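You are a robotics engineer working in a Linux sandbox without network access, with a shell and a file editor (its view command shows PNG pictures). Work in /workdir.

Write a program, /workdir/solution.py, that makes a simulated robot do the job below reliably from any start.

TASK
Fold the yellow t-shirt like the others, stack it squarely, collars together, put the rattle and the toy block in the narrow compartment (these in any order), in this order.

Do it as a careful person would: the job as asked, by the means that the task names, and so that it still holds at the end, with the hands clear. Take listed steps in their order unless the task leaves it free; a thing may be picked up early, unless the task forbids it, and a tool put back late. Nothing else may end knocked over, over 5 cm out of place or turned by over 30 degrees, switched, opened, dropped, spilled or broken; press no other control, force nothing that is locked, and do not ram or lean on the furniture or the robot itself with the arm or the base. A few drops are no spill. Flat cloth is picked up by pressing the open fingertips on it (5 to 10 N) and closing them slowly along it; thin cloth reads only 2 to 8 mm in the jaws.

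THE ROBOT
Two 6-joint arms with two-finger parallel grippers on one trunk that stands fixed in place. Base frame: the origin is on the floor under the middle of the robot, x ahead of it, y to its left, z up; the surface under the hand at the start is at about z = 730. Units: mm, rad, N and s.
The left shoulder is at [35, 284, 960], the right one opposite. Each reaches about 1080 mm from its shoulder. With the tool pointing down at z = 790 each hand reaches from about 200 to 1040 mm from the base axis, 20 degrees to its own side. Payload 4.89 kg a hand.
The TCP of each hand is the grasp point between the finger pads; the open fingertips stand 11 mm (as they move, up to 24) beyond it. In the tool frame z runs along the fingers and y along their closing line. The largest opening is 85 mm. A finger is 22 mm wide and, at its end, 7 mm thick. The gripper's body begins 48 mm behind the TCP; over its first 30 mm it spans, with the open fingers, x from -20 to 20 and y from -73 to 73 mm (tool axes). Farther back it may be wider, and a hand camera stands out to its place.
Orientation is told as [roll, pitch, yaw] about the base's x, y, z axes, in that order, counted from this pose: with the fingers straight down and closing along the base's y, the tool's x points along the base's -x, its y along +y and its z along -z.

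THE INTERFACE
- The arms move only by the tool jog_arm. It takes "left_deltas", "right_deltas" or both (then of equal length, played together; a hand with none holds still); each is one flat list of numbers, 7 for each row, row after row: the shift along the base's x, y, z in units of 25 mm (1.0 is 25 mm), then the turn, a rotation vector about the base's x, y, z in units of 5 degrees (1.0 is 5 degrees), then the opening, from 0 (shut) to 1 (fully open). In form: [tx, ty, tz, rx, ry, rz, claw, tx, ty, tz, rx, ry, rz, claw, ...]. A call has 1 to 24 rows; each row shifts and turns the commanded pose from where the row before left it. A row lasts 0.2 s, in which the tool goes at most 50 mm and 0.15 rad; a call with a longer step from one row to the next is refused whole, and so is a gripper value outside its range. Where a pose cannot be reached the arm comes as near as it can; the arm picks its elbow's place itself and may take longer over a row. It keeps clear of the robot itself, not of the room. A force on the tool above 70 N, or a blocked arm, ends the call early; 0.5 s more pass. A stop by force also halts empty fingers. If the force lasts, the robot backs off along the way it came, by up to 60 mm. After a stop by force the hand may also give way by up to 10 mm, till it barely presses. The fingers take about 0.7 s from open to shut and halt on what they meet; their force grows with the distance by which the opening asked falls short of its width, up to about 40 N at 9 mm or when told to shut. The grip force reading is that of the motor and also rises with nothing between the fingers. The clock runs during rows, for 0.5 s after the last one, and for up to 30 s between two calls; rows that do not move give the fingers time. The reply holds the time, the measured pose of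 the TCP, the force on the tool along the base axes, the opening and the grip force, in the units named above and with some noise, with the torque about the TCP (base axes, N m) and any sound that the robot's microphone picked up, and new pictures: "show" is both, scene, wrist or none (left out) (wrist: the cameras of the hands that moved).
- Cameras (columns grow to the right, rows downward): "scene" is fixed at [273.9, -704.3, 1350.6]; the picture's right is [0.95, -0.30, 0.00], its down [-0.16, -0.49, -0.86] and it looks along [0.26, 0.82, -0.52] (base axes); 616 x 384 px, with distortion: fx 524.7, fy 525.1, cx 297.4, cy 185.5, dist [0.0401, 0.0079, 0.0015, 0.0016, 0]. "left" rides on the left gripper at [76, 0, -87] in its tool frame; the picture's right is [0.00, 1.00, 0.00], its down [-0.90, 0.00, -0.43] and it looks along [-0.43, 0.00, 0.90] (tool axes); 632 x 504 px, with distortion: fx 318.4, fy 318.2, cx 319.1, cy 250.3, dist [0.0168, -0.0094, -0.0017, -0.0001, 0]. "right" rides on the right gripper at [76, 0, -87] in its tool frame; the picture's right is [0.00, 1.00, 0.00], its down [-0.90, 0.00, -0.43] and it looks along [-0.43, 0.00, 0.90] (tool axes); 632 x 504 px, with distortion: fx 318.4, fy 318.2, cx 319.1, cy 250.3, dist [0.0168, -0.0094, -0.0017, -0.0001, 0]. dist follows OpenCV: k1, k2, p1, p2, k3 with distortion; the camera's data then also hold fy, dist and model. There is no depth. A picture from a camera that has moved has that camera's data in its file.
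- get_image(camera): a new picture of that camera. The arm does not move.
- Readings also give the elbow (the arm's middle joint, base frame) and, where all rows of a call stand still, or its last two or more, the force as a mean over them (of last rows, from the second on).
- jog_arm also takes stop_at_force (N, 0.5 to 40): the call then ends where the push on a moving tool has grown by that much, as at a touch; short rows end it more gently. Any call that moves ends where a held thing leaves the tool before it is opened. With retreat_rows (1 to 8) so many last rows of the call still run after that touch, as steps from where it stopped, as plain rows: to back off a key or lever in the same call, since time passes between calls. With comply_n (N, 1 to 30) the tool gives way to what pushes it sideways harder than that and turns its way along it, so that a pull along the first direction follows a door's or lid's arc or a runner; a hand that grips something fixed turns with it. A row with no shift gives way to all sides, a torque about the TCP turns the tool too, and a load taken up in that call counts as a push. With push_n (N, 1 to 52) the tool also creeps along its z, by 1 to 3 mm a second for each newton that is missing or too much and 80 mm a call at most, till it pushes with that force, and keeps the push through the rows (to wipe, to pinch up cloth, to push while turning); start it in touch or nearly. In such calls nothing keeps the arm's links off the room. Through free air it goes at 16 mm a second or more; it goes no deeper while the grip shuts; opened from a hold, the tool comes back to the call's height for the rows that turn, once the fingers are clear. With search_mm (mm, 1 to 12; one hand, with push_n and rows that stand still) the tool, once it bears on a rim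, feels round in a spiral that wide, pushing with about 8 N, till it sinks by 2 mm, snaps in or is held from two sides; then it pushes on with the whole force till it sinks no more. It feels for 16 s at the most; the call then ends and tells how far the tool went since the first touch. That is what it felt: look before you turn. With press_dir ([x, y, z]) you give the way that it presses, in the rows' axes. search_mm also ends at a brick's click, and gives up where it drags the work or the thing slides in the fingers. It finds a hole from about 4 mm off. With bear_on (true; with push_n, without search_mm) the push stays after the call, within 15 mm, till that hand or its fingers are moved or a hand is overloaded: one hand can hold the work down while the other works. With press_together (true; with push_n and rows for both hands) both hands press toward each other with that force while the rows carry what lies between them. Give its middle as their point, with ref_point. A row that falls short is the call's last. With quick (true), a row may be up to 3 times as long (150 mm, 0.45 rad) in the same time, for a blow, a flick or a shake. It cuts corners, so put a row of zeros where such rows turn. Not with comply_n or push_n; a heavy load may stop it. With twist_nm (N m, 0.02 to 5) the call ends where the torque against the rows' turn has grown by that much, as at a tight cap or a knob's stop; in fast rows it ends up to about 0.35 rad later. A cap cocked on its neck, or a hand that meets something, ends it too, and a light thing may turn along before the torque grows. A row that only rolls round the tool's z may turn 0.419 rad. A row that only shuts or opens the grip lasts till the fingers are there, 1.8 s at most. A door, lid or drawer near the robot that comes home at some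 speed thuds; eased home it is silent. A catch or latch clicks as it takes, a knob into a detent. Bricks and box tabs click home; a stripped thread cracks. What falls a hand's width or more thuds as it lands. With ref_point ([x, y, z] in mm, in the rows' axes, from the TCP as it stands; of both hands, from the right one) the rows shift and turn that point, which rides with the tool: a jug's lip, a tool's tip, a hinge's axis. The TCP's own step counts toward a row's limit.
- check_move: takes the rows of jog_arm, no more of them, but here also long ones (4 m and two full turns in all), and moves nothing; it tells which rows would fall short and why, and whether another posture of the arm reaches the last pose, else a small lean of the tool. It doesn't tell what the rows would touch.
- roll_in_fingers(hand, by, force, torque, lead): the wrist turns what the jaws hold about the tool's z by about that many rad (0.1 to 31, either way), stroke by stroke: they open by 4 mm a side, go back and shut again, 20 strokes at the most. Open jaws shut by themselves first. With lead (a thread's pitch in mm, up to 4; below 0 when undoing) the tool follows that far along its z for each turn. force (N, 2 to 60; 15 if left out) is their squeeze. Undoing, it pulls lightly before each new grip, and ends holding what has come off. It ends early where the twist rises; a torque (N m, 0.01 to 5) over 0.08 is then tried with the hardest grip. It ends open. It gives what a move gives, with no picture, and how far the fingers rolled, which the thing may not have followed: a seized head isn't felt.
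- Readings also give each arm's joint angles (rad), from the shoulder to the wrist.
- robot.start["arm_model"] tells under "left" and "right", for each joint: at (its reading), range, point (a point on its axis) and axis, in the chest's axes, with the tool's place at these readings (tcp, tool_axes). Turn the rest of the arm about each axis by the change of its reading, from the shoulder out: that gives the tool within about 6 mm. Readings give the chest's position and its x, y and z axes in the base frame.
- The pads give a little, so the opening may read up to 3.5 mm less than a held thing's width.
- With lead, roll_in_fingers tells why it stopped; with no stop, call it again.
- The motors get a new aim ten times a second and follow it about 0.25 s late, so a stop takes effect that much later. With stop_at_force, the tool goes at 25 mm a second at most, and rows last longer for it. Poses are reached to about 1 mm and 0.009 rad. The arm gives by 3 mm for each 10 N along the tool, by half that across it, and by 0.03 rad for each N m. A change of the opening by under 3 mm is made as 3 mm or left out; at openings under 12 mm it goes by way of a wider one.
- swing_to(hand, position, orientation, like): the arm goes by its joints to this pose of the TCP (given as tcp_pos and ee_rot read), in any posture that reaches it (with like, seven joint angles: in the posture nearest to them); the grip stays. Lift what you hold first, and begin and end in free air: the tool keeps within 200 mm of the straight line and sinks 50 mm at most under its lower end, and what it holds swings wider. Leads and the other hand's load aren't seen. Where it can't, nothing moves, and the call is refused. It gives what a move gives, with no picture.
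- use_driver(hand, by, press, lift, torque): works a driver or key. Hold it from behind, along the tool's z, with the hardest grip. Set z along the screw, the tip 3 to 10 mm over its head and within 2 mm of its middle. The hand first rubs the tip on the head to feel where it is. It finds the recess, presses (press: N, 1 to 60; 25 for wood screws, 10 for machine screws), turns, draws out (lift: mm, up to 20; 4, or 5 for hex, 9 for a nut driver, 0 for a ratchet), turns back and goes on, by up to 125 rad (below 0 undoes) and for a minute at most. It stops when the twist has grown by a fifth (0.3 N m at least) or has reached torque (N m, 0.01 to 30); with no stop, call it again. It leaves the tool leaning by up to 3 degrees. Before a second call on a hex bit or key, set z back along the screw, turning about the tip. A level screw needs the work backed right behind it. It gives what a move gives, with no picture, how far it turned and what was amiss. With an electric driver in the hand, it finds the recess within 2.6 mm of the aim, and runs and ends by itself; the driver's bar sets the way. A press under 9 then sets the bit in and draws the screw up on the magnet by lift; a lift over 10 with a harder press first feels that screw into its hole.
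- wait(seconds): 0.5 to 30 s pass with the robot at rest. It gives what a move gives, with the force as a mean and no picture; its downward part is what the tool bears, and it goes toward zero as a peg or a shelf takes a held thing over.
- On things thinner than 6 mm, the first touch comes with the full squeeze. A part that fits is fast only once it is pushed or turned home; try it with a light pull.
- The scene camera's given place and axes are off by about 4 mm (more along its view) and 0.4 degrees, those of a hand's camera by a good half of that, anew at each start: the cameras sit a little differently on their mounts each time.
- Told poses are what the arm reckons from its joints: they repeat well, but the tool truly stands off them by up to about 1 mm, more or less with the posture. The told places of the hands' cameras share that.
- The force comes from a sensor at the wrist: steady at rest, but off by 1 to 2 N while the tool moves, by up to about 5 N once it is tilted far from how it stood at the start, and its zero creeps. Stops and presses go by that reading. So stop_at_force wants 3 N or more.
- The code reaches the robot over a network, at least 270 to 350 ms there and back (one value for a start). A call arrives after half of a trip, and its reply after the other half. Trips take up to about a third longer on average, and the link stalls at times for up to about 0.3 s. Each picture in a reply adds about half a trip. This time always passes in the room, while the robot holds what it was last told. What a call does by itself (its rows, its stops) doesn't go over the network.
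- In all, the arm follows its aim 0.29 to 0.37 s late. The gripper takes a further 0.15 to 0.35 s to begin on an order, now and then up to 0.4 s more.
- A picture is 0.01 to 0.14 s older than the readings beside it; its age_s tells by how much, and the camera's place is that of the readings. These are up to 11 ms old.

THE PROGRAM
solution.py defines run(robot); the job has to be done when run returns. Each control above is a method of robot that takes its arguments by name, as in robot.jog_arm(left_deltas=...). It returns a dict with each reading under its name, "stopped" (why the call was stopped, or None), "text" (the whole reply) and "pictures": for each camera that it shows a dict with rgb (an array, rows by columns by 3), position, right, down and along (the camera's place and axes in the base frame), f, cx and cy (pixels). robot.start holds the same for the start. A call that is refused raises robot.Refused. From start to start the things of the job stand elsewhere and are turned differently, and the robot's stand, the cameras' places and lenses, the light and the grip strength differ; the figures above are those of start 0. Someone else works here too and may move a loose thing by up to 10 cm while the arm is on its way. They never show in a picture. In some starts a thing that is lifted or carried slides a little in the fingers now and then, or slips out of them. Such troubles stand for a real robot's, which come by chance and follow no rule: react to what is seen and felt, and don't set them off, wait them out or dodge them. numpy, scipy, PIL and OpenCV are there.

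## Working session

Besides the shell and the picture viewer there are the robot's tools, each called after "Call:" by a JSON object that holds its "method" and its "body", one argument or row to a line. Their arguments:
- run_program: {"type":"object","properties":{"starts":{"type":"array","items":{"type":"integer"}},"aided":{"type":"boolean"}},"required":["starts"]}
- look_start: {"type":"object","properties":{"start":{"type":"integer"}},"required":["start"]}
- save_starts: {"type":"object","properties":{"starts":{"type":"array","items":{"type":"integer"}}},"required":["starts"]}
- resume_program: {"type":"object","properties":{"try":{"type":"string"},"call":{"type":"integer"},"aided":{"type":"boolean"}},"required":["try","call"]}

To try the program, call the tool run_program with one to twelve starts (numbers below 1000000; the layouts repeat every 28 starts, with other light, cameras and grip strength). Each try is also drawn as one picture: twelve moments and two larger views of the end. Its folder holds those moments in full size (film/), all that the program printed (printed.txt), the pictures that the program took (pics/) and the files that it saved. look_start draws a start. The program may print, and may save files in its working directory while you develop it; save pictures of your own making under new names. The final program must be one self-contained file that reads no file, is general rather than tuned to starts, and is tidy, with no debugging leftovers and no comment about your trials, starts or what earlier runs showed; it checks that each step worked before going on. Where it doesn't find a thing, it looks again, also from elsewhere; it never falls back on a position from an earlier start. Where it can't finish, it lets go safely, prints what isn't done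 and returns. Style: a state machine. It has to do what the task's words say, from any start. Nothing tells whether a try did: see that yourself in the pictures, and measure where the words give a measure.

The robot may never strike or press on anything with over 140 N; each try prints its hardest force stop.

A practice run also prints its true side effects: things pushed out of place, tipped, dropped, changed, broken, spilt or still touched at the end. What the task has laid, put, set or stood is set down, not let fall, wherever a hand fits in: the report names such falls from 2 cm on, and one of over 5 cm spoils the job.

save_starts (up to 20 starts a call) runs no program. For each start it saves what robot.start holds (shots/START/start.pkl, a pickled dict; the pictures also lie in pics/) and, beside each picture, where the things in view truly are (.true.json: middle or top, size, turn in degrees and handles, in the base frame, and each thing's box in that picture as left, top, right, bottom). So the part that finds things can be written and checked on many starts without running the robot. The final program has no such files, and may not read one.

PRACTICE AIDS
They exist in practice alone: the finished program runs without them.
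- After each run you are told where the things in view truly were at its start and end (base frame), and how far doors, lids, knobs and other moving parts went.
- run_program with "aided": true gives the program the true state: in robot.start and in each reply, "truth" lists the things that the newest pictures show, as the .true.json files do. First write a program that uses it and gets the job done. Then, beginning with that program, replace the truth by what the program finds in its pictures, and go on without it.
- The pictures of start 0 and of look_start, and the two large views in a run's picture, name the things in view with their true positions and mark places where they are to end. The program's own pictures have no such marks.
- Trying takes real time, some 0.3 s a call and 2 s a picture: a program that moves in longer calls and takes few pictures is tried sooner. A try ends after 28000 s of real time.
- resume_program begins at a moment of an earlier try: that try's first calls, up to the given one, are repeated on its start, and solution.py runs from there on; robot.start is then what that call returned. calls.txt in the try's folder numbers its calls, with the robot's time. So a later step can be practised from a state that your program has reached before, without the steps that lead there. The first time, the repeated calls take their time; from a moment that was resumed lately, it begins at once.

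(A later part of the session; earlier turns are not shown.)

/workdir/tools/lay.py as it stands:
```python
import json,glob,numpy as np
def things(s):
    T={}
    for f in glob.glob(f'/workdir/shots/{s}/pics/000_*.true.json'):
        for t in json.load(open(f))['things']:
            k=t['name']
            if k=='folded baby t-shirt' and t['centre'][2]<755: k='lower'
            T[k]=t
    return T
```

```bash
cd /workdir; ls; ls src tools tmp runs; wc -l src/*.py; cat src/10_base.py src/20_arm.py
```

```text
__pycache__
pics
runs
shots
solution.py
src
start0
tmp
tools
runs:
003_start0
004_start0
005_start0
005_start28
005_start56
006_start114
006_start142
006_start170
006_start198
006_start2
006_start226
006_start254
006_start282
006_start30
006_start310
006_start58
006_start86
007_start1
008_start2
008_start30
008_start58
008_start86
009_start2
010_start2
011_start2
012_start2
013_start2
014_start2
015_start2
016_start2
017_start2
018_start2
019_start2
020_start1

src:
10_base.py
20_arm.py
30_motion.py
40_vision.py

tmp:
a.png
b.png
c.png
col.py
m0.png
m1.png
m2.png
pr.py
tv.py

tools:
g.py
lay.py
lg.sh
mk.sh
mont.py
top.py
xlib.py
   60 src/10_base.py
  214 src/20_arm.py
  135 src/30_motion.py
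  238 src/40_vision.py
  647 total
"""Folds the yellow t-shirt, stacks it on the pile and puts the two toys into the narrow compartment.

Lengths are in mm and angles in rad, in the base frame. A pose of a hand is the vector
[x, y, z, yaw, lean_x, lean_y]: the lean is the tilt of the fingers from straight down, as a
level vector that points the way they tilt.
"""
import itertools
import math

import cv2
import numpy as np
from scipy import ndimage, optimize
from scipy.spatial.transform import Rotation

HANDS = ("left", "right")
OTHER = {"left": "right", "right": "left"}
SIDE = {"left": 1, "right": -1}
TABLE = 730.0
rad = math.radians


class Setback(Exception):
    """A step did not work out; the job goes on from a new look at things."""


# ---------------------------------------------------------------- plane geometry

def heading(angle):
    return np.array([math.cos(angle), math.sin(angle)])


def angle_of(vector):
    return math.atan2(vector[1], vector[0])


def wrap(angle, period=2 * math.pi):
    return (angle + period / 2) % period - period / 2


def distance(a, b):
    return math.hypot(a[0] - b[0], a[1] - b[1])


class Frame:
    """A place and a direction on the table: s runs along the direction, t to its left."""

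    def __init__(self, x, y, angle):
        self.origin, self.angle = np.array([x, y], float), float(angle)
        self.axes = np.array([heading(angle), heading(angle + math.pi / 2)])

    def at(self, s, t):
        return self.place([s, t])

    def place(self, points):
        return self.origin + np.asarray(points, float) @ self.axes

    def local(self, points):
        return (np.asarray(points, float) - self.origin) @ self.axes.T


# ---------------------------------------------------------------- model of the arms

SHOULDER = {"left": np.array([60.0, 420.0, 960.0]), "right": np.array([60.0, -420.0, 960.0])}
UPPER_ARM, FOREARM, WRIST_OFFSET, WRIST_LINK, HAND_LENGTH = 425.0, 392.0, 133.0, 100.0, 242.0
LINK_RADII = np.array([75, 95, 62, 85, 42, 44, 46, 48, 30, 18, 28], float)
CAMERA_OFFSET = np.array([-76.0, 0.0, 87.0])
CAMERA_TILT = rad(25.5)
TRUNK_FRONT = 175.0
LEAST_GAP = 14.0
CRUISE = 860.0
PARKED = {"left": np.array([330.0, 680.0, 1050.0, 0, 0, 0]), "right": np.array([400.0, -420.0, 1030.0, 0, 0, 0])}


def pose_at(point, z, yaw=0.0, lean=(0.0, 0.0)):
    return np.array([point[0], point[1], z, yaw, lean[0], lean[1]], float)


def raised(pose, z):
    return pose_at(pose, z, pose[3], pose[4:])


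def turn_of(pose):
    """The matrix that turns the hand from pointing straight down to this pose."""
    c, s = math.cos(pose[3]), math.sin(pose[3])
    lean = cv2.Rodrigues(np.array([pose[5], -pose[4], 0.0]))[0]
    return lean @ np.array([[c, -s, 0], [s, c, 0], [0, 0, 1]])


def backed_off(pose, length):
    return np.r_[pose[:3] + length * turn_of(pose)[:, 2], pose[3:]]


def links(hand, pose, most=811.0):
    """The arm at this pose as segments with LINK_RADII round them; None if it can't get there."""
    turn, base, side = turn_of(pose), SHOULDER[hand], SIDE[hand]
    tcp, up = pose[:3], turn[:, 2]
    wrist = tcp + HAND_LENGTH * up
    radius = distance(wrist, base)
    if radius < 200:
        return None
    azimuth = angle_of(wrist - base) + side * math.asin(WRIST_OFFSET / radius)
    c, s = math.cos(azimuth), math.sin(azimuth)
    ahead, inward = np.array([c, s, 0]), side * np.array([s, -c, 0])
    link = ahead * up[2] - np.array([0, 0, up @ ahead])
    link /= np.linalg.norm(link)
    knee = wrist - WRIST_LINK * link
    out, height = (knee - base) @ ahead, knee[2] - base[2]
    span = math.hypot(out, height)
    roll = pose[3] - azimuth
    roll += wrap(math.atan2(-link @ turn[:, 1], link @ turn[:, 0]) - roll)
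    camera = tcp + turn @ CAMERA_OFFSET
    if not (170 < span < most and out > 110 and abs(roll) < rad(170) and camera[2] > TABLE + 72):
        return None
    rise = math.atan2(height, out) + math.acos((UPPER_ARM ** 2 + span ** 2 - FOREARM ** 2) / (2 * UPPER_ARM * span))
    elbow = base + UPPER_ARM * (math.cos(rise) * ahead + np.array([0, 0, math.sin(rise)]))
    jaws = 35 * turn[:, 1]
    segments = np.array([
        [base - [0, 0, 160], base],
        [base, base + 160 * inward],
        [base + 138 * inward, elbow + 138 * inward],
        [elbow + 20 * inward, elbow + 147 * inward],
        [elbow + 7 * inward, knee - 126 * inward],
        [knee - 146 * inward, knee],
        [knee - 10 * link, wrist + 10 * link],
        [wrist + 20 * up, tcp + 125 * up],
        [tcp + 75 * up - jaws, tcp + 75 * up + jaws],
        [tcp + 50 * up, tcp - 8 * up],
        [tcp + 120 * up, camera],
    ])
    ends = segments[5:].reshape(-1, 3)
    at_trunk = (ends[:, 0] - np.repeat(LINK_RADII[5:], 2) < TRUNK_FRONT) & (ends[:, 2] < 900)
    return None if at_trunk.any() else segments


def gap_between(first, second):
    """The least distance between the surfaces of two arms."""
    shares = np.linspace(0, 1, 9)[:, None]
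    points = first[:, None, 0] + shares * (first[:, None, 1] - first[:, None, 0])
    starts, runs = second[:, 0], second[:, 1] - second[:, 0]
    offsets = points[:, :, None] - starts
    along = np.clip((offsets * runs).sum(-1) / (runs * runs).sum(-1), 0, 1)
    gaps = np.linalg.norm(offsets - along[..., None] * runs, axis=-1)
    return (gaps - LINK_RADII[:, None, None] - LINK_RADII).min()


def leaned_into_reach(hand, pose, most=rad(66)):
    """The pose with the least added lean, out from the shoulder or in to it, that the arm reaches."""
    radius = distance(pose, SHOULDER[hand])
    if radius > 1090:
        return None
    outward = (pose[:2] - SHOULDER[hand][:2]) / radius * (1 if radius > 500 else -1)
    for extra in np.arange(0, most + 1e-6, rad(3)):
        leaned = np.r_[pose[:4], pose[4:] + extra * outward]
        if math.hypot(*leaned[4:]) < rad(68) and links(hand, leaned) is not None:
            return leaned
    return None


def steps_between(start, goal, pace, turn=0.13):
    change = goal - start
    return max(1, math.ceil(np.linalg.norm(change[:3]) / pace), math.ceil(np.linalg.norm(change[3:]) / turn))


def free_route(hand, start, goal, other_pose):
    """Way points from start to goal, over the things on the table and clear of the other arm."""
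    other = links(OTHER[hand], other_pose, 816.9)
    first, last = (leaned_into_reach(hand, raised(pose, max(pose[2], CRUISE))) for pose in (start, goal))
    if first is None or last is None:
        return None
    middle = (first + last) / 2
    inward = pose_at(0.75 * middle[:2] + 0.25 * PARKED[hand][:2], middle[2], middle[3], middle[4:])
    home = pose_at(PARKED[hand], PARKED[hand][2], middle[3])
    ahead = pose_at(SHOULDER[hand][:2] * [1, 0.5] + [480, 0], max(middle[2], 950), middle[3])
    for detour in ([], [inward], [ahead], [home]):
        route = [start, first, *detour, last, goal]
        poses = [pose for a, b in zip(route, route[1:]) for pose in np.linspace(a, b, steps_between(a, b, 50, 0.3) + 1)[1:]]
        least = LEAST_GAP
        here = links(hand, start, 816.9)
        if here is not None and other is not None:
            least = min(least, gap_between(here, other) - 3)
        arms = (links(hand, pose, 816.0) for pose in poses)
        if all(arm is not None and (other is None or gap_between(arm, other) > least) for arm in arms):
            return [b for a, b in zip(route, route[1:]) if np.abs(b - a).max() > 1e-6] or [goal]
    return None


def viewpoint(hand, point, height, yaw=0.0):
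    """(tilt, pose) from which the hand's camera looks at the point, as nearly from above as it can."""
    azimuth = angle_of(np.asarray(point) - SHOULDER[hand][:2])
    for tilt in np.radians([0, 7, 14, 21, 28, 35, 42, 49]):
        for way in (yaw, (yaw + azimuth) / 2, azimuth):
            pose = pose_at(point - height * math.sin(tilt) * heading(way), TABLE + height * math.cos(tilt),
                           way, (tilt - CAMERA_TILT) * heading(way))
            pose[:3] -= turn_of(pose) @ CAMERA_OFFSET
            if links(hand, pose) is not None:
                return tilt + 0.5 * abs(way - yaw), pose
    return None


# ---------------------------------------------------------------- planning what the hands carry

class Carry:
    """What one hand is to do: grip at a point, closing along a direction, and go through stops.

    A stop is (point, z, turn), the turn counted from the grip. The closing direction may be
    off by slack. The hand leans only about its closing line, so that both fingers touch alike.
    """

    def __init__(self, point, closing, stops, slack=0.0, z=TABLE + 31, most_lean=rad(32), more_lean=rad(66)):
        self.point, self.closing, self.stops = np.asarray(point, float), closing, stops
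        self.slack, self.z, self.most_lean, self.more_lean = slack, z, most_lean, more_lean

    def ways(self, hand, most=24):
        """The best ways to do it, as (cost, poses); the poses are hover, grip and the stops."""
        offs = [off for off in np.radians([0, 15, -15, 30, -30, 45, -45, 65, -65, 90]) if abs(off) <= self.slack + 1e-6]
        leans = [lean for lean in np.radians([0, 10, -10, 20, -20, 30, -30, 40, -40, 50, -50, 58, -58])
                 if abs(lean) <= self.most_lean]
        azimuth = angle_of(self.point - SHOULDER[hand][:2])
        choices = [(abs(off) / 0.4 + (lean / 0.25) ** 2 + 0.05 * abs(wrap(self.closing + off + flip - azimuth)),
                    azimuth + wrap(self.closing + off + flip - azimuth), lean)
                   for off in offs for flip in (math.pi / 2, -math.pi / 2) for lean in leans]
        found = []
        for cost, yaw, lean in sorted(choices):
            short = 8 * math.tan(lean) * heading(yaw)
            grip = pose_at(self.point - short, self.z, yaw, lean * heading(yaw))
            hover = backed_off(grip, 95)
            hover = leaned_into_reach(hand, hover, rad(12)) if links(hand, grip) is not None else None
            poses = None if hover is None else self.from_grip(hand, grip)
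            if poses is not None:
                found.append((cost + poses[0], [hover, grip] + poses[1]))
                if len(found) == most:
                    break
        return sorted(found, key=lambda way: way[0])

    def from_grip(self, hand, grip):
        """(cost, poses) of the stops for a hand that grips in this pose, or None."""
        poses, added = [], 0.0
        for point, z, turn in self.stops:
            spin = Frame(0, 0, turn)
            wanted = pose_at(point + spin.place(grip[:2] - self.point), z, grip[3] + turn, spin.place(grip[4:]))
            pose = leaned_into_reach(hand, wanted, self.more_lean)
            if pose is None:
                return None
            poses.append(pose)
            added = max(added, distance(pose[4:], wanted[4:]))
        return added / 0.4, poses


def agree(ways):
    """From each hand's ways, (cost, {hand: poses}) of the best in which the arms stay apart, or None."""
    if len(ways) == 1:
        (hand, options), = ways.items()
        return (options[0][0], {hand: options[0][1]}) if options else None
    arms = {}

    def arms_of(hand, index):
        if (hand, index) not in arms:
            arms[hand, index] = [links(hand, pose, 816.9) for pose in ways[hand][index][1]]
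        return arms[hand, index]

    pairs = itertools.product(range(len(ways["left"])), range(len(ways["right"])))
    for i, j in sorted(pairs, key=lambda pair: ways["left"][pair[0]][0] + ways["right"][pair[1]][0]):
        if all(a is None or b is None or gap_between(a, b) > LEAST_GAP
               for a, b in zip(arms_of("left", i), arms_of("right", j))):
            return ways["left"][i][0] + ways["right"][j][0], {"left": ways["left"][i][1], "right": ways["right"][j][1]}
    return None


def best_plan(alternatives):
    """The cheapest plan for one of the alternatives, each a dict of hand: Carry; None if there is none."""
    plans = [agree({hand: carry.ways(hand) for hand, carry in carries.items()}) for carries in alternatives]
    return min((plan for plan in plans if plan), key=lambda plan: plan[0], default=None)
```

```bash
cd /workdir; cat src/30_motion.py src/40_vision.py; cat tmp/tv.py
```

```text
# ---------------------------------------------------------------- driving the arms

class Arms:
    """Moves the hands through poses and keeps the newest readings."""

    def __init__(self, robot):
        self.robot, self.reading = robot, robot.start
        self.opening = {hand: min(1.0, self.width(hand) / 84) if self.width(hand) > 10 else 0.0 for hand in HANDS}

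    def width(self, hand):
        return self.reading[f"{hand}_gripper_width"]

    def holds(self, hand):
        return self.opening[hand] == 0 and self.width(hand) > 0.7

    def pose(self, hand):
        turn = Rotation.from_euler("xyz", self.reading[f"{hand}_ee_rot"]).as_matrix()
        level = -turn[:2, 2]
        size = np.linalg.norm(level)
        lean = level * math.atan2(size, turn[2, 2]) / max(size, 1e-9)
        yaw = angle_of((turn_of(np.r_[0, 0, 0, 0, lean]).T @ turn)[:2, 0])
        joints = self.reading[f"{hand}_joint angles"]
        rough = SIDE[hand] * (joints[6] - joints[0])
        return np.r_[self.reading[f"{hand}_tcp_pos"], rough + wrap(yaw - rough), lean]

    def jog(self, rows, **options):
        """Plays the rows. Returns True if a touch that was asked for ended them."""
        count = len(next(iter(rows.values())))
        for first in range(0, count, 24):
            deltas = {f"{hand}_deltas": np.ravel(some[first:first + 24]).tolist() for hand, some in rows.items()}
            try:
                self.reading = self.robot.jog_arm(**deltas, **options)
            except self.robot.Refused as refusal:
                raise Setback(f"a move was refused: {refusal}") from refusal
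            if self.reading["stopped"]:
                if "stop_at_force" in options:
                    return True
                raise Setback(f"a move was stopped: {self.reading['stopped']}")
            if any("out of reach" in key for key in self.reading):
                raise Setback("a hand fell short of its aim")
        return False

    def follow(self, paths, pace=45.0, rest=0, **options):
        """Takes the hands together through their lists of poses, at most pace mm a row."""
        here = {hand: self.pose(hand) for hand in paths}
        rows = {hand: [] for hand in paths}
        for goals in zip(*paths.values()):
            count = max(steps_between(here[hand], goal, pace) for hand, goal in zip(paths, goals))
            for hand, goal in zip(paths, goals):
                for pose in np.linspace(here[hand], goal, count + 1)[1:]:
                    turn = Rotation.from_matrix(turn_of(pose) @ turn_of(here[hand]).T).as_rotvec()
                    rows[hand].append([*(pose[:3] - here[hand][:3]) / 25, *turn / rad(5), self.opening[hand]])
                    here[hand] = pose
        for hand in paths:
            rows[hand] += [[0] * 6 + [self.opening[hand]]] * rest
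        return self.jog(rows, **options)

    def set_jaws(self, hands, openings, **options):
        for hand in hands:
            self.opening[hand] = openings[-1]
        self.jog({hand: [[0] * 6 + [opening] for opening in openings] for hand in hands}, **options)

    def routes_to(self, goals):
        for order in itertools.permutations(goals):
            here, routes = {hand: self.pose(hand) for hand in HANDS}, []
            for hand in order:
                routes.append((hand, free_route(hand, here[hand], goals[hand], here[OTHER[hand]])))
                here[hand] = goals[hand]
            if all(route for _, route in routes):
                return routes
        return None

    def travel(self, goals, opening=None):
        """Brings the hands, one after the other, through free air to their goals."""
        routes = self.routes_to(goals)
        if routes is None:
            self.park([hand for hand in HANDS if not self.holds(hand)])
            routes = self.routes_to(goals)
        if routes is None:
            raise Setback("there is no free way for a hand")
        for hand, route in routes:
            if opening is not None:
                self.opening[hand] = opening
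            self.follow({hand: route})

    def park(self, hands):
        away = [hand for hand in hands if np.abs((self.pose(hand) - PARKED[hand]) * [1, 1, 1, 50, 50, 50]).max() > 10]
        for hand, route in self.routes_to({hand: PARKED[hand] for hand in away}) or []:
            self.follow({hand: route})

    def picture(self, hand):
        """A picture from the hand's camera; its fingers must be wide open."""
        if self.width(hand) < 82:
            self.set_jaws([hand], [1.0, 1.0])
        self.reading = self.robot.get_image(camera=hand)
        return self.reading["pictures"][hand]

    def look(self, point, height=440.0, yaw=0.0, hands=HANDS):
        """A picture of the point, taken by the free hand that sees it best."""
        views = {hand: viewpoint(hand, np.asarray(point, float), height, yaw) for hand in hands if not self.holds(hand)}
        views = {hand: view for hand, view in views.items() if view}
        if not views:
            raise Setback("no camera can be brought to the place")
        hand = min(views, key=lambda hand: views[hand][0] + abs(distance(point, SHOULDER[hand]) - 550) / 2000)
        if not self.holds(OTHER[hand]):
            self.park([OTHER[hand]])
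        if self.routes_to({hand: views[hand][1]}) is None and not self.holds(OTHER[hand]):
            self.park(HANDS)
        self.travel({hand: views[hand][1]}, opening=1.0)
        return self.picture(hand)

    def pinch(self, plan, opening=0.35, force=6):
        """Presses the fingertips on the cloth at the plan's grips and closes them along it."""
        self.travel({hand: poses[0] for hand, poses in plan.items()}, opening)
        self.follow({hand: [poses[1]] for hand, poses in plan.items()}, pace=35)
        self.set_jaws(plan, [opening, opening, opening / 2, 0.0], push_n=force)
        if not all(self.holds(hand) for hand in plan):
            self.let_go(HANDS if len(plan) == 2 else list(plan))
            raise Setback("the cloth was missed")

    def carry(self, paths, pace=35.0, rest=0):
        self.follow(paths, pace, rest)
        if not all(self.holds(hand) for hand in paths):
            raise Setback("what was carried has slipped from the fingers")

    def let_go(self, hands, opening=0.42):
        """Opens the fingers and draws them up and away."""
        self.set_jaws(hands, [opening] * 3)
        above = {hand: self.pose(hand) for hand in hands}
        for hand, pose in above.items():
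            higher = leaned_into_reach(hand, raised(backed_off(pose, 40), pose[2] + 70))
            above[hand] = [backed_off(pose, 70) if higher is None else higher]
        self.follow(above, pace=35)


# ---------------------------------------------------------------- seeing

FINGER_IN_PICTURE = np.array([(-330, 138), (-270, 136), (-217, 114), (-178, 61), (-136, 39), (-105, 41),
                              (-101, 96), (-143, 185), (-132, 215), (-84, 196), (0, 196), (0, 300), (-330, 300)])


def disc(size):
    return cv2.getStructuringElement(cv2.MORPH_ELLIPSE, (int(size) | 1, int(size) | 1))


def opened(mask, size):
    return cv2.morphologyEx(mask.astype(np.uint8), cv2.MORPH_OPEN, disc(size)).astype(bool)


def closed(mask, size):
    return cv2.morphologyEx(mask.astype(np.uint8), cv2.MORPH_CLOSE, disc(size)).astype(bool)


def grown(mask, size):
    return cv2.dilate(mask.astype(np.uint8), disc(size)).astype(bool)


def part_with_most(mask, weight):
    """The connected part of the mask that holds the most weight."""
    labels, count = ndimage.label(mask)
    if count == 0 or not (mask & weight).any():
        return np.zeros_like(mask)
    return labels == 1 + np.argmax(ndimage.sum(weight, labels, range(1, count + 1)))


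class Grid:
    """Square cells on a level plane; arrays over it are indexed [y, x]."""

    def __init__(self, centre, half, cell):
        self.cell, self.corner = cell, np.asarray(centre, float) - half
        columns, rows = (2 * np.broadcast_to(half, 2) / cell).astype(int)
        self.points = self.corner + cell * np.stack(np.meshgrid(np.arange(columns), np.arange(rows)), -1)

    def index(self, points):
        return (np.asarray(points) - self.corner) / self.cell

    def sample(self, field, points):
        index = self.index(points)
        return ndimage.map_coordinates(field, [index[..., 1].ravel(), index[..., 0].ravel()], order=1,
                                       mode="nearest").reshape(index.shape[:-1])

    def drawn(self, polygons):
        mask = np.zeros(self.points.shape[:2], np.uint8)
        for polygon in polygons:
            cv2.fillConvexPoly(mask, cv2.convexHull(np.round(16 * self.index(polygon)).astype(np.int32)), 1, shift=4)
        return mask.astype(bool)


class TopView:
    """A hand camera's picture, laid on a grid at height z and sorted by colour."""

    def __init__(self, picture, grid, z=TABLE):
        self.grid, self.z, self.eye = grid, z, np.asarray(picture["position"], float)
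        rays = np.dstack([grid.points, np.full(grid.points.shape[:2], z)]) - self.eye
        depth = np.maximum(rays @ picture["along"], 1e-3)
        x, y = np.clip(rays @ picture["right"] / depth, -1.4, 1.4), np.clip(rays @ picture["down"] / depth, -1.4, 1.4)
        k1, k2, p1, p2, k3 = picture.get("dist", np.zeros(5))
        r2 = x * x + y * y
        radial = 1 + r2 * (k1 + r2 * (k2 + r2 * k3))
        u = picture["cx"] + picture["f"] * (x * radial + 2 * p1 * x * y + p2 * (r2 + 2 * x * x))
        v = picture["cy"] + picture.get("fy", picture["f"]) * (y * radial + p1 * (r2 + 2 * y * y) + 2 * p2 * x * y)
        u, v = u.astype(np.float32), v.astype(np.float32)
        free = np.ones(picture["rgb"].shape[:2], np.uint8)
        for mirror in (1, -1):
            finger = FINGER_IN_PICTURE * [mirror, 1] + [picture["cx"], picture["cy"]]
            cv2.fillPoly(free, [finger.astype(np.int32)], 0)
        self.seen = cv2.remap(cv2.erode(free, disc(7), borderValue=0), u, v, cv2.INTER_NEAREST).astype(bool)
        self.rgb = cv2.remap(cv2.GaussianBlur(picture["rgb"].astype(np.float32), (0, 0), 0.8), u, v, cv2.INTER_LINEAR)
        self.bright = self.rgb.max(2) + 1
        self.red = (self.rgb[..., 0] - self.rgb[..., 1]) / self.bright
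        self.green = (self.rgb[..., 1] - self.rgb[..., 2]) / self.bright

    def table(self):
        return self.seen & (self.red < -0.02) & (self.green < -0.02) & (self.red + self.green < -0.09)

    def wood(self):
        return self.seen & (self.red > 0.05) & (self.green > 0.55 * self.red) & (self.red + self.green > 0.17)

    def pink(self):
        return self.seen & (self.red > 0.05) & (self.green < 0.4 * self.red) & (self.green > -0.5 * self.red)

    def leaf(self):
        return self.seen & (self.red < -0.07) & (self.green > 0.08)

    def shirt(self):
        """The yellow cloth, with its print and the places where the light burns it white."""
        yellow = self.seen & (self.green > 1.75 * self.red + 0.04) & (self.red > -0.06) & (self.green > 0.05)
        core = yellow & (self.green > 0.2) & (self.green > 2.3 * self.red)
        burnt = self.seen & (self.rgb[..., :2].min(2) > 225) & (self.red + self.green > -0.04) & (self.red < 0.05)
        mask = opened(closed(yellow | burnt, 5 / self.grid.cell), 5 / self.grid.cell)
        mask = ndimage.binary_fill_holes(part_with_most(mask, core))
        return mask & ((mask & core).sum() * self.grid.cell ** 2 > 1500)

    def silhouette(self, solids):
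        """Where convex solids, each a set of points in space, cover the grid as the camera sees them."""
        return self.grid.drawn([self.eye[:2] + (points[:, :2] - self.eye[:2]) * (self.eye[2] - self.z) /
                                (self.eye[2] - points[:, 2:]) for points in solids])

    def fit(self, mask, solids, guesses):
        """(score up to 1, Frame) of the model whose silhouette matches the mask best."""
        sign = np.where(mask, 1, -1) * self.seen

        def score(place):
            frame = Frame(*place)
            inside = self.silhouette([np.c_[frame.place(points[:, :2]), points[:, 2]] for points in solids])
            rim = grown(inside, 17 / self.grid.cell) & ~inside
            return (sign[inside].sum() - 2 * (mask & rim).sum()) / max(inside.sum(), 1)

        best, place = max(((score(guess), tuple(guess)) for guess in guesses))
        size = max(np.abs(points[:, :2]).max() for points in solids)
        for step in (8, 4, 2, 1, 0.5):
            moves = np.vstack([np.eye(3), -np.eye(3)]) * [step, step, step / size]
            for _ in range(12):
                better, there = max((score(place + move), tuple(place + move)) for move in moves)
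                if better <= best:
                    break
                best, place = better, there
        return best, Frame(*place)


def box(length, width, bottom, top):
    return np.array(list(itertools.product((-length / 2, length / 2), (-width / 2, width / 2), (bottom, top))))


def egg(s, z, length, radius):
    return np.array([[s + length * math.cos(a), radius * math.sin(a) * math.cos(b), z + radius * math.sin(a) * math.sin(b)]
                     for a in np.linspace(0, math.pi, 7) for b in np.linspace(0, 2 * math.pi, 10, endpoint=False)])


# The tray's frame points the way the collars do; the narrow compartment lies at one of its ends.
TRAY = [box(240, 320, TABLE, TABLE + 26)]
TRAY_FLOOR = TABLE + 5
COMPARTMENT_OFFSET = 109.0
PILE_TOP = TABLE + 45
TOY_SOLIDS = {
    "toy block": [box(40, 40, TABLE, TABLE + 40)],
    "rattle": [egg(30, TABLE + 18.5, 21, 18.5), egg(-42, TABLE + 12, 10, 12),
               np.vstack([egg(10, TABLE + 17, 1, 6.5), egg(-36, TABLE + 13, 1, 6.5)])],
}


def find_pile(picture, near, half):
    """The frame of the top shirt of the pile, pointing to its collar; None if it isn't wholly in view."""
    view = TopView(picture, Grid(near, half, max(1.0, half / 200)), PILE_TOP - 6)
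    cell = view.grid.cell
    pink = opened(view.pink(), 7 / cell)
    mask = ndimage.binary_fill_holes(closed(part_with_most(pink, pink), 15 / cell))
    if not 17000 < mask.sum() * cell ** 2 < 34000 or (grown(mask, 7 / cell) & ~view.seen).any():
        return None
    points = view.grid.points[mask]
    centre, _, angle = cv2.minAreaRect(points.astype(np.float32))
    inner = ~grown(~mask, 25 / cell)
    stem, blossom = inner & view.leaf(), opened(inner & ~pink & ~view.leaf(), 9 / cell)
    way = 0.0
    if stem.any() and blossom.any():
        way = angle_of(view.grid.points[blossom].mean(0) - view.grid.points[stem].mean(0))
    frame = Frame(*centre, way + wrap(rad(angle) - way, math.pi / 2))
    for _ in range(2):
        local = frame.local(points)
        stations = np.arange(-45, 46, 5)
        middles = [np.mean(np.percentile(local[np.abs(local[:, 0] - s) < 2.5 * cell, 1], [0, 100])) for s in stations]
        slope, shift = np.polyfit(stations, middles, 1)
        frame = Frame(*frame.at(np.mean(np.percentile(local[:, 0], [0.2, 99.8])), shift), frame.angle + slope)
    return frame


def find_tray(picture, pile):
    """The frame of the tray round the pile, or None."""
    view = TopView(picture, Grid(pile.origin, 300, 2.0))
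    stack = view.silhouette([np.c_[pile.place(corners[:, :2]), corners[:, 2]] for corners in [box(185, 175, TABLE, PILE_TOP)]])
    mask = closed(opened(view.wood(), 3) & ~view.shirt() | stack, 11)
    score, frame = view.fit(ndimage.binary_fill_holes(mask), TRAY, [[*pile.at(0, t), pile.angle] for t in (52, -52)])
    return frame if score > 0.6 else None


def find_toys(picture, near, half, allowed):
    """{name: (score, Frame)} of the toys that lie wholly in view, where allowed(points) is true."""
    wide = TopView(picture, Grid(near, half, 2.0), TABLE + 15)
    things = opened(closed(wide.seen & ~wide.table(), 3), 3) & allowed(wide.grid.points)
    labels, count = ndimage.label(things)
    found = {}
    for blob in (labels == label for label in range(1, count + 1)):
        warm = (wide.red + wide.green)[blob].mean()
        if not 1100 < blob.sum() * 4 < 6000 or warm < 0.05 or (grown(blob, 3) & ~wide.seen).any():
            continue
        centre = wide.grid.points[blob].mean(0)
        view = TopView(picture, Grid(centre, 90, 1.0), TABLE + 15)
        mask = closed(view.seen & ~view.table() & (view.red + view.green > -0.12), 3) & allowed(view.grid.points)
        mask &= wide.grid.sample(grown(blob, 5).astype(float), view.grid.points) > 0.5
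        fits = [(*view.fit(ndimage.binary_fill_holes(mask), solids, [[*centre, a] for a in np.arange(0, period, 0.26)]), name)
                for (name, solids), period in zip(TOY_SOLIDS.items(), (math.pi / 2, 2 * math.pi))]
        score, frame, name = max(fits, key=lambda fit: fit[0])
        if score > max(0.35, found.get(name, (0,))[0]):
            found[name] = score, frame
    return found


class TableMap:
    """What is known of the table: its edges and the room between the things that stay on it."""

    def __init__(self):
        self.grid = Grid((700, 200), (600, 950), 4.0)
        self.bare, self.cloth, self.tray = (np.zeros(self.grid.points.shape[:2], bool) for _ in range(3))
        self.front = self.back = self.right = self.left = self.room = None

    def add(self, picture):
        view = TopView(picture, self.grid)
        self.bare |= opened(view.table(), 3)
        self.cloth |= view.shirt()
        top = part_with_most(closed(self.bare, 3), self.bare)
        if top.any():
            xs, ys = (np.where(top, self.grid.points[..., axis], np.nan) for axis in (0, 1))
            xs, ys = xs[top.sum(1) > 20], ys[:, top.sum(0) > 20]
            self.front, self.back = np.percentile(np.nanmin(xs, 1), 15), np.percentile(np.nanmax(xs, 1), 85)
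            self.right, self.left = np.percentile(np.nanmin(ys, 0), 15), np.percentile(np.nanmax(ys, 0), 85)

    def inside(self, points):
        """How far the points lie inside the table's edges."""
        x, y = np.moveaxis(np.asarray(points), -1, 0)
        return np.minimum.reduce([x - self.front, self.back - x, y - self.right, self.left - y])

    def settle(self, tray, loose):
        """Works out the room, with the tray in its place and the loose things counted as gone."""
        self.tray = self.grid.drawn([tray.place(TRAY[0][:, :2])])
        free = self.bare | grown(self.cloth, 9) | (self.inside(self.grid.points) < 8)
        for frame in loose:
            free |= np.linalg.norm(self.grid.points - frame.origin, axis=-1) < 70
        self.room = self.grid.cell * ndimage.distance_transform_edt(closed(free, 5) & ~self.tray)

    def room_at(self, points):
        return self.grid.sample(self.room, points)


import sys;sys.path.insert(0,'tools')
from lay import *
import pickle,time
exec(''.join(open(f'src/{n}.py').read() for n in('10_base','20_arm','30_motion','40_vision')))
t0=time.time()
for s in list(range(32))+[56,57]:
    st=pickle.load(open(f'shots/{s}/start.pkl','rb'));T=things(s);o=f'{s}: '
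    m=TableMap()
    for h in HANDS:m.add(st['pictures'][h])
    o+='F%d R%d '%(m.front,m.right)
    tray=None
    for h in HANDS:
        pic=st['pictures'][h]
        p=find_pile(pic,(750,0),600)
        if p:
            p=find_pile(pic,p.origin,150) or p
            t=T['folded baby t-shirt'];o+='pile %s %.1f '%(Frame(*t['centre'][:2],rad(t['yaw']+90)).local(p.origin).round(),math.degrees(p.angle)-t['yaw']-90)
            tray=find_tray(pic,p);t=T['gift tray']
            o+='tray %s %.1f '%((tray.origin-t['centre'][:2]).round(),math.degrees(tray.angle)-t['yaw']-90) if tray else 'NOTRAY '
    for h in HANDS:
        for n,(sc,f) in find_toys(st['pictures'][h],(750,200),500,lambda P:m.inside(P)>5).items():
            t=T.get(n)
            o+='%s %.2f %s %.0f '%(n[-5:],sc,(f.origin-t['centre'][:2]).round(),math.degrees(wrap(f.angle-rad(t['yaw']-90),math.pi/2 if 'block' in n else 2*math.pi))) if t else n+'?? '
    print(o.replace('. ',' ').replace('.]',']'))
print(time.time()-t0)
```

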